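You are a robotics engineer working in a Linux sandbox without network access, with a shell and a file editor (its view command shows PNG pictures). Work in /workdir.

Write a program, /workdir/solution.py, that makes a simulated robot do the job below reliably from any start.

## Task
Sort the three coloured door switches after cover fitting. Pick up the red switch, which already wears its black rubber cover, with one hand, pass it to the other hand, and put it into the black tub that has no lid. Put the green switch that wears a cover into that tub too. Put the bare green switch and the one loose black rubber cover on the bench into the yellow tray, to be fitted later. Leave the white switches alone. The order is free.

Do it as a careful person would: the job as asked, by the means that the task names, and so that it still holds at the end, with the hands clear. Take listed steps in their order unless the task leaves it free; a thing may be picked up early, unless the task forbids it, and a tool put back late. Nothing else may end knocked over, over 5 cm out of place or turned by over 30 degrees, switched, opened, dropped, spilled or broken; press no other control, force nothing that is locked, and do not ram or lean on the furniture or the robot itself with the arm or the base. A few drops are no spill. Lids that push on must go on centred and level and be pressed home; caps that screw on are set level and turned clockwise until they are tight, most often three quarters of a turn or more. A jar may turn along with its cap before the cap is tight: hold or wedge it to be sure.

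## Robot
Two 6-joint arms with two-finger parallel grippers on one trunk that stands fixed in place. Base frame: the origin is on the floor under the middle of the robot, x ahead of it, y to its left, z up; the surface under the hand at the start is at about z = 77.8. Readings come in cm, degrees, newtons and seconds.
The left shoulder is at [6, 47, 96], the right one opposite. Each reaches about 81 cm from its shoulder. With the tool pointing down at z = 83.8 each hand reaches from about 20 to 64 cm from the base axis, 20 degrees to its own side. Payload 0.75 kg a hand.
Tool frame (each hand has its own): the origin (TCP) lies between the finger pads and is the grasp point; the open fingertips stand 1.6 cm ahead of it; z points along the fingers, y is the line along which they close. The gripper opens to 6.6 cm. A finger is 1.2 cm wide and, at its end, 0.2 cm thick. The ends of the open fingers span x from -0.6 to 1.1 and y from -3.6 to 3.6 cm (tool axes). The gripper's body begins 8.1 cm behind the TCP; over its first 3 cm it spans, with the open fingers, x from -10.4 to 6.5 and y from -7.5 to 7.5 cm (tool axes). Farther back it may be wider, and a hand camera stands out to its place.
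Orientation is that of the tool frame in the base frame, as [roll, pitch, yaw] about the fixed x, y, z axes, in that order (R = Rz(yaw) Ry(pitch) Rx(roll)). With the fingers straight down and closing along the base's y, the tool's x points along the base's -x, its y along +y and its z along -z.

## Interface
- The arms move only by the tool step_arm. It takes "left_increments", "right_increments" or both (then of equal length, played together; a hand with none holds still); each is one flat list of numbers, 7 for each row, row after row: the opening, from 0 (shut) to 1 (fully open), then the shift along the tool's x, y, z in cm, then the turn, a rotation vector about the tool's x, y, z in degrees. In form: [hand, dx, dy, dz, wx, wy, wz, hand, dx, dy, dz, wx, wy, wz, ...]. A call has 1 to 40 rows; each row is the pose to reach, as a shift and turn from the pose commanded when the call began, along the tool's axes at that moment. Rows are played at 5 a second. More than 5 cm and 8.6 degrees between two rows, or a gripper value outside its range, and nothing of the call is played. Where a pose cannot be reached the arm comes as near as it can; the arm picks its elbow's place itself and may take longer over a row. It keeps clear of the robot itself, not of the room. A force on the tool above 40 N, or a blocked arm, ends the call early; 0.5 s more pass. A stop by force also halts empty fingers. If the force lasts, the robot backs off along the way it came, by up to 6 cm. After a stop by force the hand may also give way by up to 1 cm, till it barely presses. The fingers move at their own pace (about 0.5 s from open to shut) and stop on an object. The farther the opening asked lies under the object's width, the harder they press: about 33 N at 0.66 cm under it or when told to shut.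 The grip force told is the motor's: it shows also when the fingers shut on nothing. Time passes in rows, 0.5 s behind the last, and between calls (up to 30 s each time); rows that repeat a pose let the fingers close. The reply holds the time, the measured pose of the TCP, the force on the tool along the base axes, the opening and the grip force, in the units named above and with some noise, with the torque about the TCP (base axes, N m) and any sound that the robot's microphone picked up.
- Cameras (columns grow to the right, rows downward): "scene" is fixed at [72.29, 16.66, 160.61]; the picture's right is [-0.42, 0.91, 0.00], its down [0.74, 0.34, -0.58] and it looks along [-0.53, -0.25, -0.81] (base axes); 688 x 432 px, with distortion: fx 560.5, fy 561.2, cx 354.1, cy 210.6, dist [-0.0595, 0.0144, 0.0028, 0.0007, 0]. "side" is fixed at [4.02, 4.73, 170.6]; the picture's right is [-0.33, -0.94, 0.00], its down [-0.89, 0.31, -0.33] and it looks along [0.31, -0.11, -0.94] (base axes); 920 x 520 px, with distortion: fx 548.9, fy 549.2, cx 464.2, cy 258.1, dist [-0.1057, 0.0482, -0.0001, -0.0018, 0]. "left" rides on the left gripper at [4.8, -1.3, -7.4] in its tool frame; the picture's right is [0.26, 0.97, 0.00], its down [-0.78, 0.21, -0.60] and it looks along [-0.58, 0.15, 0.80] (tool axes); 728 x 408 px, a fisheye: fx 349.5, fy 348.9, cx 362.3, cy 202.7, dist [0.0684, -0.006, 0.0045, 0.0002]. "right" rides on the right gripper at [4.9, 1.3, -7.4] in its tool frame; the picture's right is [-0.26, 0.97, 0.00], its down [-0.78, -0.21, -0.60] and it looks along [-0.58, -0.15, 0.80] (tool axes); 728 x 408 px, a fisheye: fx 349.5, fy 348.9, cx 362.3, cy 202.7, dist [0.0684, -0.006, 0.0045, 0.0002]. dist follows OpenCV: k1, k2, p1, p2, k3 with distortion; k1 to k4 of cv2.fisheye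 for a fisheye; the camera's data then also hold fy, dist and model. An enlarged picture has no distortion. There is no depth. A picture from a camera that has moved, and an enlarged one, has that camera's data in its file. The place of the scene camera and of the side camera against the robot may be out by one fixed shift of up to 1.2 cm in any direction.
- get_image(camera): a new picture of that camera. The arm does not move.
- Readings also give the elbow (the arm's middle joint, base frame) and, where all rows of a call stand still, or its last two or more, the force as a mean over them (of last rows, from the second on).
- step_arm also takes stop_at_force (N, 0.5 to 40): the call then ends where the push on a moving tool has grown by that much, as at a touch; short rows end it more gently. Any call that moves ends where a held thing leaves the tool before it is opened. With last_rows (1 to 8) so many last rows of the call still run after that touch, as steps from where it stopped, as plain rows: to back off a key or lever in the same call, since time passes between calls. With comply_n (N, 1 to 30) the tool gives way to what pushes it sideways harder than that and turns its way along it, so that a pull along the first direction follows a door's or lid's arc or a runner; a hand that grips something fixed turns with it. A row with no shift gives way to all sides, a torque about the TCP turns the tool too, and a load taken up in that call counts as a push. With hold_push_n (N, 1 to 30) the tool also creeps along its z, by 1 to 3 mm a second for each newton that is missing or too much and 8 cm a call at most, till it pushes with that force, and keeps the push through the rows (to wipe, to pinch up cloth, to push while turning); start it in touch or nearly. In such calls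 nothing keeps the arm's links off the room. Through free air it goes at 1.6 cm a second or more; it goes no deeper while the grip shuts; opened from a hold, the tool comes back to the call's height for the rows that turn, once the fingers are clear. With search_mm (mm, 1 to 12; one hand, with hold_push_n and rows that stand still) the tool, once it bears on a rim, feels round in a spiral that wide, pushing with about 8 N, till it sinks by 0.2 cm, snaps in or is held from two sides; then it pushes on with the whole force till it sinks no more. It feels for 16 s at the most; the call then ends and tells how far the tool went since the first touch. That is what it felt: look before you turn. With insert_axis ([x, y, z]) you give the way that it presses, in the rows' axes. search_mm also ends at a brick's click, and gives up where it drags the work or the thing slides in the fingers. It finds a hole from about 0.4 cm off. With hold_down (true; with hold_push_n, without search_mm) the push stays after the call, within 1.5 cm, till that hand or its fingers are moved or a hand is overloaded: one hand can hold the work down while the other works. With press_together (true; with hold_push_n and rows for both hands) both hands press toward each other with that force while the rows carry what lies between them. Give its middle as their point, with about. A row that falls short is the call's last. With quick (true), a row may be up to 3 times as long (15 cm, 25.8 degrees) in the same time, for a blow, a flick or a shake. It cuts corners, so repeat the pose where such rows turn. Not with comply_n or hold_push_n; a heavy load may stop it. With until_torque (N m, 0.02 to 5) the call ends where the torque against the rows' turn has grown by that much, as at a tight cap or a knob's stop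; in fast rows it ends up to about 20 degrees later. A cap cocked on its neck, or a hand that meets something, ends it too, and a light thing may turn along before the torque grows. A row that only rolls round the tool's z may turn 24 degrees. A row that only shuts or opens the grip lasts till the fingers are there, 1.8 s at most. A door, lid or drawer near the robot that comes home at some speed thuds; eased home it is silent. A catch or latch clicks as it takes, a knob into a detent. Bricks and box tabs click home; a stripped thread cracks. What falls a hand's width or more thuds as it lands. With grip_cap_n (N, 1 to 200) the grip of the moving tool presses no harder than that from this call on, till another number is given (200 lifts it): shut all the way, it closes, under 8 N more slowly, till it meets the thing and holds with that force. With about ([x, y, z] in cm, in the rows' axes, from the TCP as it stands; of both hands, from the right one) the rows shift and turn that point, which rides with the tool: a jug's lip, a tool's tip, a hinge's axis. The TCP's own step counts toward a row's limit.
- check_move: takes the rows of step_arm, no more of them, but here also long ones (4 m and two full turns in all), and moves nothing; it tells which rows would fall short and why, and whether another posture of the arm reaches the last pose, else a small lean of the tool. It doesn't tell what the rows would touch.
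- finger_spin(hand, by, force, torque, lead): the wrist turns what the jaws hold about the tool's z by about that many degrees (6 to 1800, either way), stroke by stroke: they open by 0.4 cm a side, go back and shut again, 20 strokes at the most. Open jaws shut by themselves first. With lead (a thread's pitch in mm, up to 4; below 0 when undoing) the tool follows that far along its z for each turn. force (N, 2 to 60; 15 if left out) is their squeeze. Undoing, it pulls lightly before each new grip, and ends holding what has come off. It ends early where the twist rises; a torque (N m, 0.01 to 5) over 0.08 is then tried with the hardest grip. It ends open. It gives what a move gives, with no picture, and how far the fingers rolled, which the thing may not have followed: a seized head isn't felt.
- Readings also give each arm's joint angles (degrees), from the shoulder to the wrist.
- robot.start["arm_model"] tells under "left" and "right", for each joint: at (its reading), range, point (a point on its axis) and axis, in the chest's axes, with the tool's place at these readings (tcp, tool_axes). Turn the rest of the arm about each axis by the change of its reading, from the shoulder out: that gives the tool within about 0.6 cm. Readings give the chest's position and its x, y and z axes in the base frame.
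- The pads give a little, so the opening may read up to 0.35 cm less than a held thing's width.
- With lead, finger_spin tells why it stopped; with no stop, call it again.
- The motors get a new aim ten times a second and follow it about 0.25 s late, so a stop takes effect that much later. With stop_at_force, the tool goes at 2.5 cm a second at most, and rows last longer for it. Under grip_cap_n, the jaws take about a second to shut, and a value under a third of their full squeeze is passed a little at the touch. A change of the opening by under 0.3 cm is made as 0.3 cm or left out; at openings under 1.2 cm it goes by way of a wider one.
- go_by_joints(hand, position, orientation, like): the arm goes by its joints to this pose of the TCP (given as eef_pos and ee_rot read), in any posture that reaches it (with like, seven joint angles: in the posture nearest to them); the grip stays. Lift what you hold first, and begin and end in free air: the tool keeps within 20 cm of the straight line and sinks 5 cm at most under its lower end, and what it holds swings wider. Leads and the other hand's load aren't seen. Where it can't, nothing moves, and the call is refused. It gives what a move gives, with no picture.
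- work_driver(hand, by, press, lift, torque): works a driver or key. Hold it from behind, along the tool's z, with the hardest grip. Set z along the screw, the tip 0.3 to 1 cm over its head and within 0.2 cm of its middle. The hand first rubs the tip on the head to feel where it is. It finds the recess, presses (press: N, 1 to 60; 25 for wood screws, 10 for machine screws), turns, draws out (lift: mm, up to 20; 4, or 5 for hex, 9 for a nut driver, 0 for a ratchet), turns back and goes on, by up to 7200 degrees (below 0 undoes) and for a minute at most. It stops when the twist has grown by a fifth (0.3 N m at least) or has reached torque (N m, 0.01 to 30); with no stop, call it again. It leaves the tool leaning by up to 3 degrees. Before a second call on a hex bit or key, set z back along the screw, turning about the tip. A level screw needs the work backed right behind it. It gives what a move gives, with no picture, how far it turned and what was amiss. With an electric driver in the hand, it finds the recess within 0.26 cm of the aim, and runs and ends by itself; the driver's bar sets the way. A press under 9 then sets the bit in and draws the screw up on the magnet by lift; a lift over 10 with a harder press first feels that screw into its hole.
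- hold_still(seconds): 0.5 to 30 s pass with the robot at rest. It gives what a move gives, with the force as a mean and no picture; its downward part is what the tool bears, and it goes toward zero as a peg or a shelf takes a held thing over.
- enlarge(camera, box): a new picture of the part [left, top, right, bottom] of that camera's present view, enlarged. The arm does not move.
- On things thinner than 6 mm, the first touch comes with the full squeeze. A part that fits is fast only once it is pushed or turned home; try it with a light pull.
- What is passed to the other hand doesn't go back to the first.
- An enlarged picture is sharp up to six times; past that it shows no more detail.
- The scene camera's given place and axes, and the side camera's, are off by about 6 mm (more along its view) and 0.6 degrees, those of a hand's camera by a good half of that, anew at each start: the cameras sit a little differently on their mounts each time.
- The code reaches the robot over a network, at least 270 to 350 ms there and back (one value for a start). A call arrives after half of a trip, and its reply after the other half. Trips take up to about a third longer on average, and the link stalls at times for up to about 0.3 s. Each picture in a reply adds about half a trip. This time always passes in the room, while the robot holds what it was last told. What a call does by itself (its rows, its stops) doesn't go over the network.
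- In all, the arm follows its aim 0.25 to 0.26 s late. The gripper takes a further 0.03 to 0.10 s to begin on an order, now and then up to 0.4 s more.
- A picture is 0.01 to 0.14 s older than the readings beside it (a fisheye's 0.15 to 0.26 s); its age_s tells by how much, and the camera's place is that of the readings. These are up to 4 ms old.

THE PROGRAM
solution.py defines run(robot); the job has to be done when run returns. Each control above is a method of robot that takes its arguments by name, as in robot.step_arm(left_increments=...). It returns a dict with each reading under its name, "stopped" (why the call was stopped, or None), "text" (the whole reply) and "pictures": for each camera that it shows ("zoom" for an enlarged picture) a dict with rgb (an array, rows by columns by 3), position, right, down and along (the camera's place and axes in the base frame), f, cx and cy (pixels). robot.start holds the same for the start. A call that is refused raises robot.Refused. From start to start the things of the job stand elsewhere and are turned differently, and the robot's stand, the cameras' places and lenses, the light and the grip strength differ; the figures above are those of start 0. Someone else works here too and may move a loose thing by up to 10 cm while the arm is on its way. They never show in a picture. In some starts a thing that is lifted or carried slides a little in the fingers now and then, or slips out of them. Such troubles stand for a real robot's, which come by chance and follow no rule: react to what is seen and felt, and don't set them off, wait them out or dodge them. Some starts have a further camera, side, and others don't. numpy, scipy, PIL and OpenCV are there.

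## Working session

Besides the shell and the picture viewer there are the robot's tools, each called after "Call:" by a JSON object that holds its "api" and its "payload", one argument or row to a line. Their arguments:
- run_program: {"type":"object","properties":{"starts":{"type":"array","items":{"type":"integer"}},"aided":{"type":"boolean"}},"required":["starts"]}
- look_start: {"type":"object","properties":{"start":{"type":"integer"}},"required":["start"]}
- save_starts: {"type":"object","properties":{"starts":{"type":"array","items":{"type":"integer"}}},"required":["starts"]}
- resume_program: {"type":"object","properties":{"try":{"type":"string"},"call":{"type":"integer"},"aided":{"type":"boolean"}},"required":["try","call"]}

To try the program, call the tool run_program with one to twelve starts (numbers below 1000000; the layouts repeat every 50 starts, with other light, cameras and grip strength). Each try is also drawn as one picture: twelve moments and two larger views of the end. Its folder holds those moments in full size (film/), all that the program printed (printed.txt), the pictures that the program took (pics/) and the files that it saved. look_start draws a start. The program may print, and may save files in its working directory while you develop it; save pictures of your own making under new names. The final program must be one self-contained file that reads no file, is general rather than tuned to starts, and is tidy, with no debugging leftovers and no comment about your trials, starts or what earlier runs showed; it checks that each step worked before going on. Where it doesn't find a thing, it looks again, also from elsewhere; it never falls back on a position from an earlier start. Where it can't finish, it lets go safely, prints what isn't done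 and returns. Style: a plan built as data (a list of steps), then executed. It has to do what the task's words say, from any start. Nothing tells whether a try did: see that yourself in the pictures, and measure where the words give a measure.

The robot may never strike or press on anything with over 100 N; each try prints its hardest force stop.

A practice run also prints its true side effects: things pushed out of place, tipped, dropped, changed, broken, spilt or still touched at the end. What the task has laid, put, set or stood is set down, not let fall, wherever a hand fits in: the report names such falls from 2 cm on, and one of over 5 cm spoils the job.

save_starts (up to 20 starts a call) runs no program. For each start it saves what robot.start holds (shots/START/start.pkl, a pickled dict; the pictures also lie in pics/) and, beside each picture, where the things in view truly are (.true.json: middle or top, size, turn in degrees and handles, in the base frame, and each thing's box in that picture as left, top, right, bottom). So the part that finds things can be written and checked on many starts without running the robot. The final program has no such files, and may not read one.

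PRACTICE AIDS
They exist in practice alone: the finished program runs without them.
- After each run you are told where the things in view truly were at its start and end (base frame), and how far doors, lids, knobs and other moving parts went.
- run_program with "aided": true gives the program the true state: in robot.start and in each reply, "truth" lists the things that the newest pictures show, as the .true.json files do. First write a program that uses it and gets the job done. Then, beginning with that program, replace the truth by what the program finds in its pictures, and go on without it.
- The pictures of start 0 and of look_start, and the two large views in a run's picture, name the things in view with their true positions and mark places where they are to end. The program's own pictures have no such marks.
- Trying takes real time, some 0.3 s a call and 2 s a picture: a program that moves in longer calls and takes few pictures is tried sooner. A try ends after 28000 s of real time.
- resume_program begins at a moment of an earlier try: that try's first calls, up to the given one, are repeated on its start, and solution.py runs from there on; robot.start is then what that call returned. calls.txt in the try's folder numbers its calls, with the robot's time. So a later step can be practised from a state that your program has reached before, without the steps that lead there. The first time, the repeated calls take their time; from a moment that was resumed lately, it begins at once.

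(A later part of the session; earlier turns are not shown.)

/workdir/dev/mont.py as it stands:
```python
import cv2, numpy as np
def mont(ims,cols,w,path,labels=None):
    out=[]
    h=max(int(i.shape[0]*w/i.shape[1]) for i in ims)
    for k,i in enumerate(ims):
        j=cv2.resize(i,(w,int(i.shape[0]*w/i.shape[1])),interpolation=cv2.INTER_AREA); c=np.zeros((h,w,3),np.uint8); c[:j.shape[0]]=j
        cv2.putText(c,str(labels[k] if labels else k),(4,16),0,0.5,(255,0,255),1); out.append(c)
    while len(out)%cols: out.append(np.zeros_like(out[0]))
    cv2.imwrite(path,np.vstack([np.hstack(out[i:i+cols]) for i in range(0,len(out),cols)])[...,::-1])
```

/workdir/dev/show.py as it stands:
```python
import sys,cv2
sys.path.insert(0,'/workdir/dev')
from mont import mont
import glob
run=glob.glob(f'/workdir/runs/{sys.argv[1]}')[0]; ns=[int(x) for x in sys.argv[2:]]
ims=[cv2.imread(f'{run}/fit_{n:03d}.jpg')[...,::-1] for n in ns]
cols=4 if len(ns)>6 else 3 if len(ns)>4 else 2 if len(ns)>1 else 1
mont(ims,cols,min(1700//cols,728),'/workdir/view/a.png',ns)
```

Call:
{"api": "run_program", "payload": {
  "starts": [27,28,29,30]
}}

```text
start 27: the program ran to its end; ended at 665 s after 340 calls; force stops 0; side effects: master was dropped, not set down; red master switch was let fall 5 cm into its place; picture: runs/012_start27/film.png
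truly, at the start (base frame, cm): red master switch middle [41.1, -18.4, 78.9], turned -90.0 degrees; upper black tub middle [50.5, 0.9, 81.1], turned -90.0 degrees; green master switch middle [50.1, -16.4, 78.9], turned -90.0 degrees; green master switch middle [36.2, 10.6, 78.6], turned -90.0 degrees; yellow rework tray middle [41.8, 26.7, 80.0], turned 22.0 degrees; rubber cover middle [35.0, 0.6, 78.6], turned -90.0 degrees; switch plunger middle [34.3, 12.0, 78.7], slid to 0.0 (shut 0.0, open 0.8); cover's boot middle [38.4, -17.0, 78.9], slid to 0.0 (shut 0.0, open 0.4); rubber cover middle [39.4, -18.4, 78.9], turned -90.0 degrees; cover's boot middle [35.0, 2.0, 79.6], slid to 0.0 (shut 0.0, open 0.4); cover's boot middle [47.4, -15.0, 78.9], slid to 0.0 (shut 0.0, open 0.4); rubber cover middle [48.4, -16.4, 78.9], turned -90.0 degrees; bare door switch middle [63.3, -27.1, 78.8], turned 70.0 degrees; switch plunger middle [61.5, -32.6, 78.9], slid to 0.0 (shut 0.0, open 0.8); bare door switch middle [64.9, -28.7, 80.8], turned 90.0 degrees; bare door switch middle [60.4, -36.8, 79.8], turned -52.0 degrees
truly, at the end (base frame, cm): red master switch middle [47.3, 3.0, 79.0], turned -26.0 degrees; upper black tub middle [50.4, 0.8, 81.1], turned -90.0 degrees; green master switch middle [47.3, -0.7, 79.2], turned 105.0 degrees; green master switch middle [39.0, 26.1, 79.0], turned -154.0 degrees; yellow rework tray middle [42.0, 27.0, 80.0], turned 22.0 degrees; rubber cover middle [35.0, 0.6, 78.6], turned -90.0 degrees; switch plunger middle [39.4, 28.5, 79.1], slid to 0.0 (shut 0.0, open 0.8); bare door switch middle [60.4, -36.8, 79.8], turned -52.0 degrees; switch plunger middle [61.5, -32.6, 78.9], slid to 0.0 (shut 0.0, open 0.8); cover's boot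 middle [35.0, 2.0, 79.6], slid to 0.0 (shut 0.0, open 0.4); bare door switch middle [62.5, -35.1, 78.8], turned 169.0 degrees; cover's boot middle [47.2, 6.0, 79.6], slid to 0.0 (shut 0.0, open 0.4); bare door switch middle [63.7, -31.7, 78.8], turned 75.0 degrees; switch plunger middle [63.5, -37.3, 78.9], slid to 0.0 (shut 0.0, open 0.8); switch plunger middle [65.5, -36.6, 81.1], slid to 0.01 (shut 0.0, open 0.8); bare door switch middle [64.9, -28.7, 80.8], turned 90.0 degrees
truly, parts that move: switch plunger slides from 0 (shut) to 8 (open) mm: 0 at the start, 0 to 0.1 on the way, 0.1 at the end; cover's boot slides from 0 (shut) to 4 (open) mm: 0 at the start, 0 to 0 on the way, 0 at the end
0 FAULT no side camera
17.3 FAULT moved bare green switch [-5.21 -1.18  0.  ]
28.2 pick bare green switch: the left camera does not show the bare green switch where it was seen
86.4 FAULT drop bare green switch from left at [40.15 25.33 81.37] width 0.0
86.4 put bare green switch: the bare green switch has left the left hand
175.2 pick loose cover: the right camera does not show the loose cover where it was seen
201.0 pick loose cover: the right camera does not show the loose cover where it was seen
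225.8 pick loose cover: the right camera does not show the loose cover where it was seen
250.8 pick loose cover: the right camera does not show the loose cover where it was seen
275.2 pick loose cover: the right camera does not show the loose cover where it was seen
300.9 pick loose cover: the right camera does not show the loose cover where it was seen
326.5 pick loose cover: the right camera does not show the loose cover where it was seen
340.1 FAULT moved covered green switch [-6.08  3.31  0.  ]
350.8 pick covered green switch: the right camera does not show the covered green switch where it was seen
409.1 FAULT drop covered green switch from right at [ 48.8  -18.76  88.36] width 0.0
409.1 put covered green switch: the covered green switch has left the right hand
624.0 FAULT drop red switch from left at [49.79  1.98 87.64] width 0.0
624.0 put red switch: the red switch has left the left hand
633.8 pick red switch: no hand that may take the red switch reaches it
638.7 pick red switch: no hand that may take the red switch reaches it
643.5 pick red switch: no hand that may take the red switch reaches it
648.3 pick red switch: no hand that may take the red switch reaches it
653.3 pick red switch: no hand that may take the red switch reaches it
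658.1 pick red switch: no hand that may take the red switch reaches it
662.9 NOT DONE: pick loose cover
662.9 NOT DONE: pick red switch

start 28: the program ran to its end; ended at 589 s after 293 calls; force stops 0; side effects: master was dropped, not set down; green master switch was let fall 9 cm into its place; picture: runs/012_start28/film.png
truly, at the start (base frame, cm): red master switch middle [36.1, -23.4, 78.9], turned -90.0 degrees; upper black tub middle [45.5, -4.1, 81.1], turned -90.0 degrees; green master switch middle [45.1, -21.4, 78.9], turned -90.0 degrees; green master switch middle [31.2, 5.6, 78.6], turned -90.0 degrees; yellow rework tray middle [41.9, 25.7, 80.0], turned -80.0 degrees; rubber cover middle [30.0, -4.4, 78.6], turned -90.0 degrees; switch plunger middle [29.3, 7.0, 78.7], slid to 0.0 (shut 0.0, open 0.8); cover's boot middle [33.4, -22.0, 78.9], slid to 0.0 (shut 0.0, open 0.4); rubber cover middle [34.4, -23.4, 78.9], turned -90.0 degrees; cover's boot middle [30.0, -3.0, 79.6], slid to 0.0 (shut 0.0, open 0.4); cover's boot middle [42.4, -20.0, 78.9], slid to 0.0 (shut 0.0, open 0.4); rubber cover middle [43.4, -21.4, 78.9], turned -90.0 degrees; bare door switch middle [58.3, -32.1, 78.8], turned 70.0 degrees; bare door switch middle [59.9, -33.7, 80.8], turned 90.0 degrees
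truly, at the end (base frame, cm): red master switch middle [40.9, -4.5, 80.5], turned -48.0 degrees; upper black tub middle [45.9, -4.1, 81.1], turned -90.0 degrees; green master switch middle [45.8, -2.4, 79.3], turned -98.0 degrees; green master switch middle [43.2, 22.8, 79.0], turned -67.0 degrees; yellow rework tray middle [42.1, 25.7, 80.0], turned -80.0 degrees; rubber cover middle [42.1, 28.8, 79.0], turned -4.0 degrees; cover's boot middle [40.7, 28.8, 80.0], slid to 0.0 (shut 0.0, open 0.4); switch plunger middle [40.8, 23.3, 79.1], slid to 0.0 (shut 0.0, open 0.8); bare door switch middle [55.4, -41.8, 79.8], turned -52.0 degrees; switch plunger middle [56.5, -37.6, 78.9], slid to 0.0 (shut 0.0, open 0.8); bare door switch middle [58.7, -36.7, 78.8], turned 75.0 degrees; bare door switch middle [59.9, -33.7, 80.8], turned 90.0 degrees; bare door switch middle [58.3, -32.1, 78.8], turned 70.0 degrees; bare door switch middle [57.5, -40.1, 78.8], turned 169.0 degrees; bare door switch middle [59.2, -38.1, 80.2], turned -103.0 degrees; switch plunger middle [60.5, -41.6, 81.1], slid to 0.01 (shut 0.0, open 0.8)
truly, parts that move: switch plunger slides from 0 (shut) to 8 (open) mm: 0 at the start, 0 to 0.1 on the way, 0.1 at the end; cover's boot slides from 0 (shut) to 4 (open) mm: 0 at the start, 0 to 0.3 on the way, 0 at the end
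0 FAULT no side camera
56.8 FAULT drop bare green switch from left at [31.92  6.39 83.07] width 0.0
56.8 pick bare green switch: the bare green switch has left the left hand
191.2 FAULT drop loose cover from left at [29.76 -3.84 87.89] width 0.0
191.2 pick loose cover: the loose cover has left the left hand
325.7 FAULT drop covered green switch from right at [43.88 -3.46 88.4 ] width 0.0
325.7 put covered green switch: the covered green switch has left the right hand
358.9 pick covered green switch: the covered green switch is no longer where it was seen
583.1 All four parts are sorted.

start 29: the program ran to its end; ended at 524 s after 283 calls; force stops 0; side effects: master was dropped, not set down; green master switch was let fall 10 cm into its place; picture: runs/012_start29/film.png
truly, at the start (base frame, cm): red master switch middle [36.1, -23.4, 78.9], turned -90.0 degrees; upper black tub middle [45.5, -4.1, 81.1], turned -90.0 degrees; green master switch middle [45.1, -21.4, 78.9], turned -90.0 degrees; green master switch middle [31.2, 5.6, 78.6], turned -90.0 degrees; yellow rework tray middle [43.0, 25.3, 80.0], turned -108.0 degrees; rubber cover middle [30.0, -4.4, 78.6], turned -90.0 degrees; switch plunger middle [29.3, 7.0, 78.7], slid to 0.0 (shut 0.0, open 0.8); cover's boot middle [30.0, -3.0, 79.6], slid to 0.0 (shut 0.0, open 0.4); cover's boot middle [33.4, -22.0, 78.9], slid to 0.0 (shut 0.0, open 0.4); rubber cover middle [34.4, -23.4, 78.9], turned -90.0 degrees; cover's boot middle [42.4, -20.0, 78.9], slid to 0.0 (shut 0.0, open 0.4); rubber cover middle [43.4, -21.4, 78.9], turned -90.0 degrees
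truly, at the end (base frame, cm): red master switch middle [38.9, -8.2, 79.7], turned -49.0 degrees; upper black tub middle [45.3, -4.0, 81.1], turned -91.0 degrees; green master switch middle [42.9, -1.4, 79.2], turned -7.0 degrees; green master switch middle [44.3, 29.4, 80.4], turned 0.0 degrees; yellow rework tray middle [43.3, 26.0, 80.0], turned -106.0 degrees; rubber cover middle [42.5, 23.0, 79.0], turned -31.0 degrees; switch plunger middle [42.2, 29.4, 79.1], slid to 0.0 (shut 0.0, open 0.8); cover's boot middle [41.3, 23.7, 80.0], slid to 0.0 (shut 0.0, open 0.4); switch plunger middle [53.5, -41.3, 78.6], slid to 0.01 (shut 0.0, open 0.8); bare door switch middle [55.4, -41.8, 79.8], turned -52.0 degrees; switch plunger middle [56.5, -37.6, 78.9], slid to 0.0 (shut 0.0, open 0.8); bare door switch middle [58.7, -36.7, 78.8], turned 75.0 degrees; rubber cover middle [40.1, -7.2, 79.2], turned -49.0 degrees; bare door switch middle [59.9, -33.7, 80.8], turned 90.0 degrees; bare door switch middle [57.5, -40.1, 78.8], turned 169.0 degrees; bare door switch middle [58.3, -32.1, 78.8], turned 70.0 degrees
truly, parts that move: switch plunger slides from 0 (shut) to 8 (open) mm: 0 at the start, 0 to 0.1 on the way, 0 at the end; cover's boot slides from 0 (shut) to 4 (open) mm: 0 at the start, 0 to 0 on the way, 0 at the end
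61.3 FAULT drop bare green switch from left at [33.87  9.76 88.15] width 0.0
61.3 put bare green switch: the bare green switch has left the left hand
128.6 FAULT moved loose cover [ 1.32 -6.08  0.  ]
144.3 pick loose cover: the left camera does not show the loose cover where it was seen
207.8 FAULT drop loose cover from left at [43.73 21.65 81.83] width 0.0
207.8 put loose cover: the loose cover has left the left hand
314.1 FAULT drop covered green switch from right at [43.76 -5.25 89.93] width 0.0
314.1 put covered green switch: the covered green switch has left the right hand
408.1 FAULT moved red switch [3.28 6.93 0.  ]
518.4 All four parts are sorted.

start 30: the program ran to its end; ended at 392 s after 224 calls; force stops 1, the hardest at 40 N; side effects: master/cap is still touched; master was dropped, not set down; green master switch was let fall 9 cm into its place; picture: runs/012_start30/film.png
truly, at the start (base frame, cm): red master switch middle [36.1, -23.4, 78.9], turned -90.0 degrees; upper black tub middle [45.5, -4.1, 81.1], turned -90.0 degrees; green master switch middle [45.1, -21.4, 78.9], turned -90.0 degrees; green master switch middle [31.2, 5.6, 78.6], turned -90.0 degrees; yellow rework tray middle [34.8, 19.0, 80.0], turned -101.0 degrees; rubber cover middle [30.0, -4.4, 78.6], turned -90.0 degrees; rubber cover middle [34.4, -23.4, 78.9], turned -90.0 degrees; cover's boot middle [33.4, -22.0, 78.9], slid to 0.0 (shut 0.0, open 0.4); cover's boot middle [42.4, -20.0, 78.9], slid to 0.0 (shut 0.0, open 0.4); rubber cover middle [43.4, -21.4, 78.9], turned -90.0 degrees; cover's boot middle [30.0, -3.0, 79.6], slid to 0.0 (shut 0.0, open 0.4); switch plunger middle [29.3, 7.0, 78.7], slid to 0.0 (shut 0.0, open 0.8);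 bare door switch middle [58.3, -32.1, 78.8], turned 70.0 degrees; bare door switch middle [59.9, -33.7, 80.8], turned 90.0 degrees; bare door switch middle [55.4, -41.8, 79.8], turned -52.0 degrees; bare door switch middle [58.7, -36.7, 78.8], turned 75.0 degrees
truly, at the end (base frame, cm): red master switch middle [36.1, -23.4, 78.9], turned -90.0 degrees; upper black tub middle [45.4, -4.2, 81.1], turned -90.0 degrees; green master switch middle [44.7, -4.1, 79.2], turned 91.0 degrees; green master switch middle [31.2, 5.6, 78.6], turned -90.0 degrees; yellow rework tray middle [34.9, 18.4, 80.0], turned -101.0 degrees; rubber cover middle [34.9, 20.5, 79.0], turned -91.0 degrees; rubber cover middle [43.0, -4.1, 79.3], turned 91.0 degrees; cover's boot middle [42.0, -5.5, 79.4], slid to 0.0 (shut 0.0, open 0.4); switch plunger middle [29.3, 7.0, 78.7], slid to 0.0 (shut 0.0, open 0.8); bare door switch middle [65.3, -1.0, 78.8], turned 7.0 degrees; rubber cover middle [34.4, -23.4, 78.9], turned -90.0 degrees; cover's boot middle [34.9, 21.9, 80.0], slid to 0.0 (shut 0.0, open 0.4); bare door switch middle [61.2, -29.7, 78.8], turned -75.0 degrees; bare door switch middle [63.1, -28.3, 79.6], turned 132.0 degrees; switch plunger middle [71.0, -22.5, 78.9], slid to 0.0 (shut 0.0, open 0.8); bare door switch middle [58.3, -32.1, 78.8], turned 70.0 degrees
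truly, parts that move: cover's boot slides from 0 (shut) to 4 (open) mm: 0 at the start, 0 to 0 on the way, 0 at the end; switch plunger slides from 0 (shut) to 8 (open) mm: 0 at the start, 0 to 0.1 on the way, 0 at the end
3 88.9]
358.9 withdraw: the right hand cannot reach [43.6 -2.3 88.9]
358.9 pick red switch: the right hand cannot reach [43.6 -2.3 88.9]
360.9 withdraw: the right hand cannot reach [43.6 -2.3 88.9]
360.9 pick red switch: the right hand cannot reach [43.6 -2.3 88.9]
363.0 withdraw: the right hand cannot reach [43.6 -2.3 88.9]
363.0 put_back: the right hand cannot reach [43.6 -2.3 88.9]
363.0 inspect loose cover: the right hand cannot reach [43.6 -2.3 88.9]
365.1 withdraw: the right hand cannot reach [43.6 -2.3 88.9]
365.1 inspect loose cover: the right hand cannot reach [43.6 -2.3 88.9]
367.2 withdraw: the right hand cannot reach [43.6 -2.3 88.9]
367.2 inspect loose cover: the right hand cannot reach [43.6 -2.3 88.9]
369.3 withdraw: the right hand cannot reach [43.6 -2.3 88.9]
369.3 inspect loose cover: the right hand cannot reach [43.6 -2.3 88.9]
371.3 withdraw: the right hand cannot reach [43.6 -2.3 88.9]
371.3 inspect loose cover: the right hand cannot reach [43.6 -2.3 88.9]
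373.4 withdraw: the right hand cannot reach [43.6 -2.3 88.9]
373.4 inspect loose cover: the right hand cannot reach [43.6 -2.3 88.9]
375.4 withdraw: the right hand cannot reach [43.6 -2.3 88.9]
375.4 inspect loose cover: the right hand cannot reach [43.6 -2.3 88.9]
377.5 withdraw: the right hand cannot reach [43.6 -2.3 88.9]
377.5 put_back: the right hand cannot reach [43.6 -2.3 88.9]
377.5 clear_hands : the right hand cannot reach [43.6 -2.3 88.9]
379.7 withdraw: the right hand cannot reach [43.6 -2.3 88.9]
379.7 clear_hands : the right hand cannot reach [43.6 -2.3 88.9]
381.7 withdraw: the right hand cannot reach [43.6 -2.3 88.9]
381.7 clear_hands : the right hand cannot reach [43.6 -2.3 88.9]
383.8 withdraw: the right hand cannot reach [43.6 -2.3 88.9]
383.8 clear_hands : the right hand cannot reach [43.6 -2.3 88.9]
385.9 withdraw: the right hand cannot reach [43.6 -2.3 88.9]
385.9 clear_hands : the right hand cannot reach [43.6 -2.3 88.9]
388.0 withdraw: the right hand cannot reach [43.6 -2.3 88.9]
388.0 clear_hands : the right hand cannot reach [43.6 -2.3 88.9]
390.1 withdraw: the right hand cannot reach [43.6 -2.3 88.9]
390.1 clear_hands : the right hand cannot reach [43.6 -2.3 88.9]
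392.1 withdraw: the right hand cannot reach [43.6 -2.3 88.9]
392.1 put_back: the right hand cannot reach [43.6 -2.3 88.9]
392.1 NOT DONE: pick bare green switch
392.1 NOT DONE: put covered green switch
392.1 NOT DONE: pick red switch
392.1 NOT DONE: inspect loose cover
392.1 NOT DONE: clear_hands
```

```bash
cd /workdir && sed -n '/FAULT drop covered/,/pick red switch/p' runs/012_start29/trace.txt | cut -c1-170; echo; sed -n '/pick loose cover tray/,/250.8/p' runs/012_start27/trace.txt | cut -c1-170 | head -40
```

```text
FAULT drop covered green switch from right at [43.76 -5.25 89.93] width 0.0
put covered green switch: the covered green switch has left the right hand
[ 316.2] ===== pick covered green switch tub
[ 321.5]    #84 rate tub sc 0.82 seen 1.00 at [45.13 -5.17 81.16] moved [0. 0. 0.] rot [0. 0. 0.]
[ 321.5]    #85 rate tray sc 0.81 seen 1.00 at [42.61 25.28 80.18] moved [0. 0. 0.] rot [0. 0. 0.]
[ 321.5]    #86 measure_lying covered green switch sc 0.13 seen 0.93 at [43.24 -5.69 80.28] x [-0.12 -0.04 -0.99] y [-0.99 -0.05  0.12]
[ 321.5]    #87 measure_lying covered green switch sc 0.23 seen 1.00 at [44.46 28.82 79.57] x [-0.95 -0.09  0.31] y [-0.32  0.02 -0.95]
[ 321.5]    #88 measure_lying covered green switch sc 0.89 seen 0.98 at [44.54 -6.44 78.88] x [0. 1. 0.] y [-0.98  0.    0.19]
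[ 336.9]    #89 measure_lying covered green switch sc 0.46 seen 0.98 at [43.92 -6.3  79.02] x [-0.02  1.   -0.07] y [-0.99 -0.02  0.11]
[ 336.9]    #90 refine tub sc 0.95 seen 0.63 at [45.44 -4.38 80.52] moved [-0.3   0.14 -0.36] rot [-1. -3.  2.]
[ 336.9]    #91 refine tray sc 0.71 seen 0.97 at [42.23 25.06 79.06] moved [-1.   -0.86 -0.84] rot [-3. -2.  1.]
[ 342.0]    right opening 2.6 -> 2.57 force 0.1 F [1.5, -0.9, -1.4] [2.5, 2.1, 3.2]
[ 345.5]    grasp right tab axis [0. 1. 0.] along [ 0.21  0.   -0.98] q [ 42.66  48.59  64.59  11.14  66.65 -52.34]
[ 349.0]    right at [44.17 -8.55 85.65] err [ 0.01 -0.08 -0.15] rot 0.6 F [3.7, 3.2, 5.1]
[ 349.0]    #92 measure_again covered green switch sc 0.61 seen 0.71 at [43.81 -5.87 78.95] moved [-0.11  0.43 -0.07] rot [2. 4. 1.]
[ 351.9]    right at [43.88 -7.71 82.35] err [-0.02 -0.04  0.12] rot 0.6 F [-18.9, -15.6, 2.8]
[ 351.9]    #93 measure_again covered green switch sc 0.47 seen 0.63 at [43.72 -5.88 79.08] moved [-0.09 -0.02  0.13] rot [-3. -1. -0.]
[ 355.2]    right ease [43.46 -7.23 80.03] err [0.11 0.   0.04] rot 0.4 touch False F [-12.0, -11.3, 3.3]
[ 355.2]    #94 measure_again covered green switch sc 0.53 seen 0.52 at [43.71 -5.9  79.17] moved [-0.01 -0.02  0.09] rot [-1. -2. -0.]
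[ 357.3]    right ease [43.21 -7.45 79.73] err [-0.09 -0.21 -0.35] rot 0.8 touch False F [21.1, 19.1, -4.1]
[ 361.1]    right opening 0.0 -> 0.7 force 24.9 F [1.8, -0.9, -0.3] [18.6, 15.5, -0.2]
[ 364.0]    #95 measure_again covered green switch sc 0.86 seen 0.20 at [43.53 -6.12 87.73] moved [ 0.03 -0.11  0.09] rot [ 1.  0. -1.]
[ 364.0] ===== put covered green switch tub
[ 372.7]    #96 measure_again covered green switch sc 0.38 seen 0.20 at [42.24 -2.9  88.66] moved [0.05 0.14 0.08] rot [ 1.  2. -1.]
[ 372.7]    #97 rate tub sc 0.68 seen 0.87 at [45.13 -5.17 81.16] moved [0. 0. 0.] rot [0. 0. 0.]
[ 372.7]    #98 refine tub sc 0.95 seen 0.32 at [45.48 -3.95 81.05] moved [-0.26  0.57  0.17] rot [ 0. -2.  3.]
[ 372.7]    set_down [43.32 -2.97 80.83] z [ 0.15  0.15 -0.98] q [  50.09   46.9    66.22   -1.33   54.91 -129.3 ] gap 2.5
[ 382.2]    right ease [43.37 -2.89 81.51] err [0.05 0.08 0.08] rot 0.7 touch False F [3.9, 4.6, 4.6]
[ 383.9]    right ease [43.33 -3.16 80.7 ] err [ 0.01 -0.19 -0.13] rot 0.4 touch False F [-4.4, -4.5, 3.3]
[ 386.7]    right ease [43.5  -2.93 80.63] err [0.18 0.04 0.4 ] rot 0.4 touch True F [-4.7, -6.2, 3.6]
[ 389.4]    right ease [43.48 -2.95 80.67] err [-0.02 -0.02 -0.26] rot 0.1 touch True F [13.2, 13.4, -4.5]
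[ 391.1]    right opening 2.0 -> 1.99 force 0.1 F [1.4, -0.2, 0.8] [9.6, 9.9, -4.7]
[ 391.1] ===== inspect covered green switch tub
[ 408.1]    #99 rate tub sc 0.76 seen 1.00 at [45.13 -5.17 81.16] moved [0. 0. 0.] rot [0. 0. 0.]
[ 408.1]    #100 refine tub sc 0.89 seen 1.00 at [45.06 -5.08 81.33] moved [-0.07  0.09  0.17] rot [ 0. -0. -1.]
[ 408.1] ===== pick red switch tub
[ 518.4] failures: ['61.3 FAULT drop bare green switch from left at [33.87  9.76 88.15] width 0.0', '61.3 put bare green switch: the bare green switch has left the left h
[ 518.4] calls 283 pics 120 cpu 43

[ 160.4] ===== pick loose cover tray
[ 160.4]    #39 rate tub sc 0.89 seen 1.00 at [50.36 -0.22 81.05] moved [0. 0. 0.] rot [0. 0. 0.]
[ 160.4]    #40 rate tray sc 0.89 seen 0.91 at [42.16 26.36 80.14] moved [0. 0. 0.] rot [0. 0. 0.]
[ 160.4]    #41 measure_lying loose cover sc 0.40 seen 1.00 at [ 38.79 -19.59  78.91] x [0.01 1.   0.  ] y [-1.    0.01 -0.  ]
[ 160.4]    #42 measure_lying loose cover sc 0.51 seen 0.38 at [ 48.41 -12.6   78.89] x [ 1.   -0.07 -0.04] y [ 0.04 -0.01  1.  ]
[ 175.2]    #43 measure_lying loose cover sc 0.73 seen 0.99 at [ 47.73 -16.3   79.1 ] x [ 0.02  1.   -0.08] y [-1.    0.02  0.01]
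[ 175.2]    #44 measure_lying loose cover sc 0.34 seen 0.95 at [ 47.89 -13.58  79.  ] x [-0.05 -1.   -0.  ] y [-0.99  0.05  0.09]
pick loose cover: the right camera does not show the loose cover where it was seen
[ 180.1] ===== pick loose cover tray
[ 188.9]    #45 rate tub sc 0.90 seen 1.00 at [50.36 -0.22 81.05] moved [0. 0. 0.] rot [0. 0. 0.]
[ 188.9]    #46 rate tray sc 0.89 seen 0.91 at [42.16 26.36 80.14] moved [0. 0. 0.] rot [0. 0. 0.]
[ 188.9]    #47 measure_lying loose cover sc 0.40 seen 1.00 at [ 38.79 -19.59  78.91] x [0.01 1.   0.  ] y [-1.    0.01 -0.  ]
[ 188.9]    #48 measure_lying loose cover sc 0.53 seen 0.37 at [ 48.44 -12.6   78.88] x [ 1.   -0.06 -0.04] y [ 0.04 -0.    1.  ]
[ 201.0]    #49 measure_lying loose cover sc 0.70 seen 0.99 at [ 47.7  -16.28  79.09] x [ 0.02  1.   -0.08] y [-1.    0.02  0.02]
[ 201.0]    #50 measure_lying loose cover sc 0.33 seen 0.95 at [ 47.84 -13.55  79.01] x [-0.06 -1.    0.  ] y [-0.99  0.06  0.1 ]
pick loose cover: the right camera does not show the loose cover where it was seen
[ 205.9] ===== pick loose cover tray
[ 214.7]    #51 rate tub sc 0.90 seen 1.00 at [50.36 -0.22 81.05] moved [0. 0. 0.] rot [0. 0. 0.]
[ 214.7]    #52 rate tray sc 0.90 seen 0.91 at [42.16 26.36 80.14] moved [0. 0. 0.] rot [0. 0. 0.]
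[ 214.7]    #53 measure_lying loose cover sc 0.40 seen 1.00 at [ 38.79 -19.59  78.91] x [0.01 1.   0.  ] y [-1.    0.01 -0.  ]
[ 214.7]    #54 measure_lying loose cover sc 0.49 seen 0.37 at [ 48.7  -12.67  78.82] x [ 1.   -0.04 -0.01] y [ 0.01 -0.    1.  ]
[ 225.8]    #55 measure_lying loose cover sc 0.81 seen 0.98 at [ 47.67 -16.32  79.03] x [ 0.03  1.   -0.06] y [-1.    0.03  0.  ]
[ 225.8]    #56 measure_lying loose cover sc 0.35 seen 0.94 at [ 47.81 -13.55  79.  ] x [-0.05 -1.    0.02] y [-1.    0.05  0.07]
pick loose cover: the right camera does not show the loose cover where it was seen
[ 230.5] ===== pick loose cover tray
[ 238.2]    #57 rate tub sc 0.89 seen 1.00 at [50.36 -0.22 81.05] moved [0. 0. 0.] rot [0. 0. 0.]
[ 238.2]    #58 rate tray sc 0.89 seen 0.91 at [42.16 26.36 80.14] moved [0. 0. 0.] rot [0. 0. 0.]
[ 238.2]    #59 measure_lying loose cover sc 0.41 seen 0.99 at [ 38.8  -19.58  78.92] x [0.02 1.   0.01] y [-1.    0.02 -0.  ]
[ 238.2]    #60 measure_lying loose cover sc 0.49 seen 0.37 at [ 48.7  -12.67  78.83] x [ 1.   -0.04 -0.02] y [ 0.02 -0.    1.  ]
[ 250.8]    #61 measure_lying loose cover sc 0.77 seen 0.99 at [ 47.7  -16.26  79.07] x [ 0.03  1.   -0.07] y [-1.    0.03  0.01]
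[ 255.8] ===== pick loose cover tray
[ 263.4]    #63 rate tub sc 0.89 seen 1.00 at [50.36 -0.22 81.05] moved [0. 0. 0.] rot [0. 0. 0.]
[ 263.4]    #64 rate tray sc 0.89 seen 0.91 at [42.16 26.36 80.14] moved [0. 0. 0.] rot [0. 0. 0.]
[ 263.4]    #65 measure_lying loose cover sc 0.40 seen 1.00 at [ 38.79 -19.59  78.91] x [0.01 1.   0.  ] y [-1.    0.01 -0.  ]
[ 263.4]    #66 measure_lying loose cover sc 0.53 seen 0.36 at [ 48.44 -12.6   78.88] x [ 1.   -0.06 -0.04] y [ 0.04 -0.    1.  ]
[ 275.2]    #67 measure_lying loose cover sc 0.66 seen 0.99 at [ 47.74 -16.28  79.1 ] x [ 0.02  1.   -0.08] y [-1.    0.02  0.02]
[ 275.2]    #68 measure_lying loose cover sc 0.33 seen 0.96 at [ 47.91 -13.56  79.01] x [-0.06 -1.   -0.  ] y [-0.99  0.06  0.11]
pick loose cover: the right camera does not show the loose cover where it was seen
[ 280.2] ===== pick loose cover tray
[ 288.9]    #69 rate tub sc 0.89 seen 1.00 at [50.36 -0.22 81.05] moved [0. 0. 0.] rot [0. 0. 0.]
```

```bash
cd /workdir && grep -v "rate \|refine " runs/012_start30/trace.txt | cut -c1-190 | head -150 | grep -v " ease \|left at\|right at"
```

```text
[   0.0] cameras ['scene', 'right', 'left', 'side']
[   0.0] ===== prepare
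[   6.8]    left opening 2.5 -> 2.52 force 0.0 F [9.7, -2.9, 3.3] [-2.6, -1.3, -1.8]
[   6.8]    calib left 0.82 [-0.27 -0.08 -0.24]
[  13.0]    right opening 2.5 -> 2.52 force 0.1 F [7.1, -3.2, 1.0] [7.8, 3.8, 2.3]
[  13.0]    calib right 0.94 [ 0.11  0.31 -0.  ]
[  13.0] ===== pick bare green switch tray
[  13.0]    #1 measure_container tub sc 0.82 seen 0.76 at [44.15 -3.97 80.91] x [ 1.    0.02 -0.  ] y [-0.02  1.   -0.  ]
[  13.0]    #2 measure_container tray sc 0.64 seen 1.00 at [33.43 18.83 79.97] x [ 0.17  0.98 -0.  ] y [-0.98  0.17  0.  ]
[  13.0]    #3 measure_lying bare green switch sc 0.76 seen 1.00 at [29.55  5.59 78.69] x [-0.02  1.    0.01] y [-0.99 -0.02  0.11]
[  13.0]    #4 measure_lying covered green switch sc 0.11 seen 1.00 at [30.64  6.49 80.27] x [ 0.15 -0.03 -0.99] y [0.99 0.08 0.14]
[  24.2]    #5 measure_lying bare green switch sc 0.83 seen 1.00 at [31.01  6.6  78.65] x [-0.01  1.    0.03] y [-1.   -0.01  0.08]
[  24.2]    #6 measure_lying covered green switch sc 0.21 seen 1.00 at [31.81  8.15 80.42] x [-0.1   0.25 -0.96] y [0.01 0.97 0.25]
pick bare green switch: there is no room for the fingers round the bare green switch
[  29.5] ===== pick bare green switch tray
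[  34.3]    #11 measure_lying bare green switch sc 0.75 seen 1.00 at [29.55  5.59 78.69] x [-0.02  1.    0.01] y [-0.99 -0.02  0.11]
[  34.3]    #12 measure_lying covered green switch sc 0.11 seen 1.00 at [30.64  6.48 80.27] x [ 0.15 -0.03 -0.99] y [0.99 0.08 0.15]
[  42.5]    #13 measure_lying bare green switch sc 0.81 seen 1.00 at [31.04  6.6  78.65] x [-0.01  1.    0.03] y [-1.   -0.01  0.08]
[  42.5]    #14 measure_lying covered green switch sc 0.20 seen 1.00 at [31.81  8.16 80.39] x [-0.05  0.25 -0.97] y [0.01 0.97 0.25]
pick bare green switch: there is no room for the fingers round the bare green switch
[  47.7] ===== pick bare green switch tray
[  52.5]    #19 measure_lying bare green switch sc 0.76 seen 1.00 at [29.55  5.59 78.69] x [-0.02  1.    0.01] y [-0.99 -0.02  0.11]
[  52.5]    #20 measure_lying covered green switch sc 0.11 seen 1.00 at [30.64  6.51 80.26] x [ 0.14 -0.01 -0.99] y [0.99 0.1  0.14]
[  60.9]    #21 measure_lying bare green switch sc 0.83 seen 1.00 at [31.02  6.6  78.65] x [-0.01  1.    0.03] y [-1.   -0.01  0.08]
[  60.9]    #22 measure_lying covered green switch sc 0.20 seen 1.00 at [31.81  8.15 80.42] x [-0.09  0.25 -0.96] y [0.01 0.97 0.25]
pick bare green switch: there is no room for the fingers round the bare green switch
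[  66.0] ===== pick bare green switch tray
[  70.9]    #27 measure_lying bare green switch sc 0.76 seen 1.00 at [29.55  5.59 78.69] x [-0.02  1.    0.01] y [-0.99 -0.02  0.11]
[  70.9]    #28 measure_lying covered green switch sc 0.11 seen 1.00 at [30.64  6.48 80.27] x [ 0.15 -0.03 -0.99] y [0.99 0.08 0.14]
[  79.1]    #29 measure_lying bare green switch sc 0.81 seen 1.00 at [31.04  6.61 78.65] x [-0.01  1.    0.03] y [-1.   -0.01  0.08]
[  79.1]    #30 measure_lying covered green switch sc 0.20 seen 1.00 at [31.82  8.18 80.39] x [-0.06  0.24 -0.97] y [0.01 0.97 0.24]
pick bare green switch: there is no room for the fingers round the bare green switch
[  84.3] ===== pick bare green switch tray
[  89.2]    #35 measure_lying bare green switch sc 0.75 seen 1.00 at [29.55  5.59 78.69] x [-0.02  1.    0.01] y [-0.99 -0.02  0.11]
[  89.2]    #36 measure_lying covered green switch sc 0.12 seen 0.97 at [28.97  7.32 78.93] x [ 1.   -0.07 -0.  ] y [ 0.07  1.   -0.02]
[  97.4]    #37 measure_lying bare green switch sc 0.83 seen 1.00 at [31.03  6.61 78.65] x [-0.01  1.    0.03] y [-1.   -0.01  0.08]
[  97.4]    #38 measure_lying covered green switch sc 0.21 seen 1.00 at [31.81  8.16 80.4 ] x [-0.06  0.24 -0.97] y [0.01 0.97 0.24]
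pick bare green switch: there is no room for the fingers round the bare green switch
[ 102.6] ===== pick bare green switch tray
[ 107.5]    #43 measure_lying bare green switch sc 0.75 seen 1.00 at [29.55  5.59 78.69] x [-0.02  1.    0.01] y [-0.99 -0.02  0.11]
[ 107.5]    #44 measure_lying covered green switch sc 0.11 seen 0.99 at [30.64  6.51 80.26] x [ 0.14 -0.01 -0.99] y [0.99 0.1  0.14]
[ 117.2]    #45 measure_lying bare green switch sc 0.83 seen 1.00 at [31.    6.63 78.65] x [-0.01  1.    0.03] y [-1.   -0.01  0.08]
[ 117.2]    #46 measure_lying covered green switch sc 0.21 seen 1.00 at [31.79  8.18 80.41] x [-0.07  0.25 -0.97] y [0.01 0.97 0.25]
pick bare green switch: there is no room for the fingers round the bare green switch
[ 122.5] ===== pick bare green switch tray
[ 127.3]    #51 measure_lying bare green switch sc 0.76 seen 1.00 at [29.55  5.59 78.69] x [-0.02  1.    0.01] y [-0.99 -0.02  0.11]
[ 127.3]    #52 measure_lying covered green switch sc 0.11 seen 0.99 at [30.64  6.51 80.27] x [ 0.14 -0.01 -0.99] y [0.99 0.1  0.14]
[ 135.7]    #53 measure_lying bare green switch sc 0.82 seen 1.00 at [31.03  6.62 78.65] x [-0.01  1.    0.03] y [-1.   -0.01  0.08]
[ 135.7]    #54 measure_lying covered green switch sc 0.20 seen 1.00 at [31.81  8.16 80.42] x [-0.06  0.26 -0.96] y [0.02 0.97 0.26]
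pick bare green switch: there is no room for the fingers round the bare green switch
[ 140.8] ===== pick loose cover tray
[ 145.7]    #59 measure_lying loose cover sc 0.89 seen 1.00 at [29.01 -4.25 78.85] x [-0.01  1.   -0.02] y [0.02 0.02 1.  ]
[ 156.8]    #60 measure_lying loose cover sc 0.94 seen 1.00 at [30.37 -3.63 78.84] x [0.   1.   0.02] y [-0.   -0.02  1.  ]
[ 167.5]    grasp left ends axis [1. 0. 0.] along [ 0.   -0.98  0.21] q [ 68.44  50.92  60.72 -12.87  65.6   73.13]
[ 170.9]    #63 measure_again loose cover sc 0.61 seen 0.91 at [30.6  -3.63 78.6 ] moved [ 0.23 -0.   -0.24] rot [-0.  0.  0.]
[ 175.4]    #64 measure_again loose cover sc 0.63 seen 0.90 at [30.57 -3.74 78.64] moved [-0.03 -0.11  0.04] rot [ 1. -0.  1.]
[ 178.6]    #65 measure_again loose cover sc 0.85 seen 0.98 at [30.58 -3.83 78.65] moved [ 0.01 -0.1   0.01] rot [ 0. -1. -0.]
[ 182.7]    left opening 0.0 -> 4.92 force 15.9 F [-5.0, 12.1, 3.0] [1.2, 1.1, 0.8]
[ 185.5]    #66 measure_again loose cover sc 0.91 seen 0.48 at [30.17 -3.68 87.45] moved [-0.04  0.01  0.11] rot [1. 0. 0.]
[ 185.5] ===== put loose cover tray
[ 192.7]    #67 measure_again loose cover sc 0.86 seen 0.78 at [35.18 20.72 88.05] moved [ 0.03 -0.   -0.06] rot [-1.  0. -0.]
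[ 192.7]    #69 measure_container tray sc 0.79 seen 0.84 at [33.54 19.09 79.99] x [ 0.17  0.98 -0.  ] y [-0.98  0.17 -0.  ]
[ 192.7]    set_down [35.61 21.19 80.38] z [ 0.15  0.15 -0.98] q [ 47.12  24.29 110.04 -16.37  47.33  58.39] gap 2.4
[ 209.5]    left opening 6.3 -> 6.33 force 0.1 F [-1.3, 0.6, 0.4] [0.3, -0.3, 0.4]
[ 209.5] ===== inspect loose cover tray
[ 216.0]    #72 measure_container tray sc 0.64 seen 1.00 at [33.49 18.29 79.97] x [ 0.18  0.98 -0.01] y [-0.98  0.18  0.  ]
[ 216.0]    #74 measure_lying loose cover sc 0.73 seen 1.00 at [33.71 20.53 78.81] x [ 0.04  1.   -0.01] y [-0.    0.01  1.  ]
[ 216.0] ===== pick covered green switch tub
[ 216.0]    #77 measure_lying covered green switch sc 0.15 seen 0.98 at [30.64  6.18 80.26] x [ 0.12 -0.02 -0.99] y [ 0.99 -0.12  0.12]
[ 216.0]    #78 measure_lying covered green switch sc 0.84 seen 0.94 at [ 43.3  -20.99  78.91] x [-0.01  1.    0.  ] y [-1.   -0.01  0.02]
[ 229.2]    #79 measure_lying covered green switch sc 0.87 seen 0.98 at [ 44.31 -21.49  79.02] x [ 0.    1.   -0.06] y [-1.    0.    0.02]
[ 233.7]    right opening 4.3 -> 4.25 force 0.1 F [3.5, -2.8, -1.5] [20.5, 12.4, 1.0]
[ 235.7]    grasp right body axis [1. 0. 0.] along [ 0.    0.21 -0.98] q [31.95 45.23 72.44  4.23 75.1  30.84]
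[ 237.8]    #82 measure_again covered green switch sc 0.86 seen 0.99 at [ 44.35 -21.62  78.78] moved [ 0.04 -0.13 -0.25] rot [ 0.  4. -1.]
[ 240.7]    #83 measure_again covered green switch sc 0.86 seen 0.99 at [ 44.39 -21.62  78.82] moved [ 0.04 -0.    0.04] rot [ 1.  0. -0.]
[ 245.0]    #84 measure_again covered green switch sc 0.87 seen 0.96 at [ 44.43 -21.6   78.88] moved [0.04 0.02 0.05] rot [ 1. -3.  1.]
[ 249.5]    right opening 0.0 -> 2.29 force 16.6 F [3.6, -2.7, -0.2] [-7.8, -4.2, 2.0]
[ 252.4]    #85 measure_again covered green switch sc 0.82 seen 0.74 at [ 44.48 -21.6   87.91] moved [-0.01 -0.02  0.07] rot [ 1.  2. -1.]
[ 252.4] ===== put covered green switch tub
put covered green switch: the covered green switch has left the right hand
[ 261.3] ===== pick covered green switch tub
[ 266.2]    #88 measure_lying covered green switch sc 0.16 seen 0.98 at [30.64  6.17 80.27] x [ 0.11 -0.02 -0.99] y [ 0.99 -0.12  0.11]
[ 266.2]    #89 measure_lying covered green switch sc 0.69 seen 0.69 at [42.67 -3.72 78.91] x [-0. -1. -0.] y [-1.  0.  0.]
[ 281.3]    #90 measure_lying covered green switch sc 0.89 seen 0.80 at [43.72 -4.16 78.91] x [ 0. -1.  0.] y [-1.   -0.    0.03]
[ 286.0]    right opening 2.6 -> 2.59 force 0.0 F [0.8, -1.1, 0.0] [11.5, 12.9, -1.7]
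[ 287.8]    grasp right tab axis [0. 1. 0.] along [0. 0. 1.] q [ 49.86  60.71  40.71   1.09  79.62 -40.41]
[ 291.2]    STOPPED call 149 stopped in row 2 (right hand): the force on the tool passed its limit at 40 N (the readings are from after the stop); the commanded pose is now the measured one 
pick covered green switch: the right arm was stopped: stopped in row 2 (right hand): the force on the tool passed its limit at 40 N (the readings are from after the stop); the commanded pose
[ 295.1] ===== pick covered green switch tub
[ 302.4]    #95 measure_lying covered green switch sc 0.15 seen 0.98 at [30.64  6.17 80.27] x [ 0.11 -0.02 -0.99] y [ 0.99 -0.12  0.12]
[ 302.4]    #96 measure_lying covered green switch sc 0.69 seen 0.69 at [42.67 -3.72 78.91] x [-0. -1. -0.] y [-1.  0.  0.]
[ 316.2]    #97 measure_lying covered green switch sc 0.91 seen 0.77 at [43.7  -4.2  78.92] x [ 0.   -1.   -0.01] y [-1.   -0.    0.02]
[ 321.0]    right opening 2.6 -> 2.59 force 0.0 F [0.7, -0.5, 0.9] [-15.1, -15.6, -2.7]
[ 322.9]    grasp right tab axis [0. 1. 0.] along [0. 0. 1.] q [ 49.86  59.64  42.78   1.06  77.95 -40.47]
[ 324.9]    #100 measure_again covered green switch sc 0.93 seen 0.75 at [43.77 -4.24 79.08] moved [ 0.08 -0.04  0.15] rot [-1.  0. -0.]
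[ 327.9]    #101 measure_again covered green switch sc 0.93 seen 0.72 at [43.78 -4.27 79.16] moved [ 0.01 -0.03  0.08] rot [-0.  1.  0.]
[ 332.4]    #102 measure_again covered green switch sc 0.90 seen 0.73 at [43.79 -4.26 79.2 ] moved [0.01 0.01 0.04] rot [-0. -0.  0.]
[ 336.8]    right opening 0.0 -> 0.7 force 23.8 F [0.2, -0.5, -0.2] [-17.0, -19.5, 0.0]
pick covered green switch: the right hand cannot reach [43.4 -2.3 88.9]
withdraw: the right hand cannot reach [43.5 -2.3 88.9]
[ 338.9] ===== pick covered green switch tub
[ 338.9] ===== put covered green switch tub
put covered green switch: the right hand cannot reach [43.5 -2.3 88.9]
withdraw: the right hand cannot reach [43.5 -2.3 88.9]
[ 341.3] ===== pick covered green switch tub
[ 341.3] ===== put covered green switch tub
put covered green switch: the right hand cannot reach [43.5 -2.3 88.9]
withdraw: the right hand cannot reach [43.5 -2.3 88.9]
[ 343.7] ===== pick covered green switch tub
[ 343.7] ===== put covered green switch tub
put covered green switch: the right hand cannot reach [43.5 -2.3 88.9]
withdraw: the right hand cannot reach [43.5 -2.3 88.9]
[ 346.1] ===== pick covered green switch tub
[ 346.1] ===== put covered green switch tub
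put covered green switch: the right hand cannot reach [43.5 -2.3 88.9]
withdraw: the right hand cannot reach [43.5 -2.3 88.9]
put_back: the right hand cannot reach [43.5 -2.3 88.9]
[ 348.6] ===== pick red switch tub
pick red switch: the right hand cannot reach [43.5 -2.3 88.9]
withdraw: the right hand cannot reach [43.5 -2.3 88.9]
[ 350.6] ===== pick red switch tub
pick red switch: the right hand cannot reach [43.5 -2.3 88.9]
withdraw: the right hand cannot reach [43.5 -2.3 88.9]
[ 352.7] ===== pick red switch tub
pick red switch: the right hand cannot reach [43.5 -2.3 88.9]
withdraw: the right hand cannot reach [43.5 -2.3 88.9]
[ 354.8] ===== pick red switch tub
pick red switch: the right hand cannot reach [43.5 -2.3 88.9]
withdraw: the right hand cannot reach [43.5 -2.3 88.9]
[ 356.8] ===== pick red switch tub
pick red switch: the right hand cannot reach [43.5 -2.3 88.9]
withdraw: the right hand cannot reach [43.6 -2.3 88.9]
[ 358.9] ===== pick red switch tub
pick red switch: the right hand cannot reach [43.6 -2.3 88.9]
withdraw: the right hand cannot reach [43.6 -2.3 88.9]
[ 360.9] ===== pick red switch tub
```

```bash
cd /workdir && sed -n 7,20p runs/012_start30/trace.txt | cut -c1-170; python3 dev/show.py 012_start30 2 5 7 8
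```

```text
[  13.0] ===== pick bare green switch tray
[  13.0]    #1 measure_container tub sc 0.82 seen 0.76 at [44.15 -3.97 80.91] x [ 1.    0.02 -0.  ] y [-0.02  1.   -0.  ]
[  13.0]    #2 measure_container tray sc 0.64 seen 1.00 at [33.43 18.83 79.97] x [ 0.17  0.98 -0.  ] y [-0.98  0.17  0.  ]
[  13.0]    #3 measure_lying bare green switch sc 0.76 seen 1.00 at [29.55  5.59 78.69] x [-0.02  1.    0.01] y [-0.99 -0.02  0.11]
[  13.0]    #4 measure_lying covered green switch sc 0.11 seen 1.00 at [30.64  6.49 80.27] x [ 0.15 -0.03 -0.99] y [0.99 0.08 0.14]
[  24.2]    #5 measure_lying bare green switch sc 0.83 seen 1.00 at [31.01  6.6  78.65] x [-0.01  1.    0.03] y [-1.   -0.01  0.08]
[  24.2]    #6 measure_lying covered green switch sc 0.21 seen 1.00 at [31.81  8.15 80.42] x [-0.1   0.25 -0.96] y [0.01 0.97 0.25]
[  24.2]    #7 refine tub sc 0.95 seen 0.40 at [45.45 -3.28 80.93] moved [1.3  0.69 0.03] rot [ 0.  0. -1.]
[  24.2]    #8 refine tray sc 0.72 seen 0.70 at [34.96 19.54 80.43] moved [1.53 0.7  0.47] rot [ 0.  1. -2.]
pick bare green switch: there is no room for the fingers round the bare green switch
[  29.5] ===== pick bare green switch tray
[  34.3]    #9 rate tub sc 0.84 seen 0.75 at [44.15 -3.97 80.91] moved [0. 0. 0.] rot [0. 0. 0.]
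[  34.3]    #10 rate tray sc 0.64 seen 1.00 at [33.43 18.83 79.97] moved [0. 0. 0.] rot [0. 0. 0.]
[  34.3]    #11 measure_lying bare green switch sc 0.75 seen 1.00 at [29.55  5.59 78.69] x [-0.02  1.    0.01] y [-0.99 -0.02  0.11]
```

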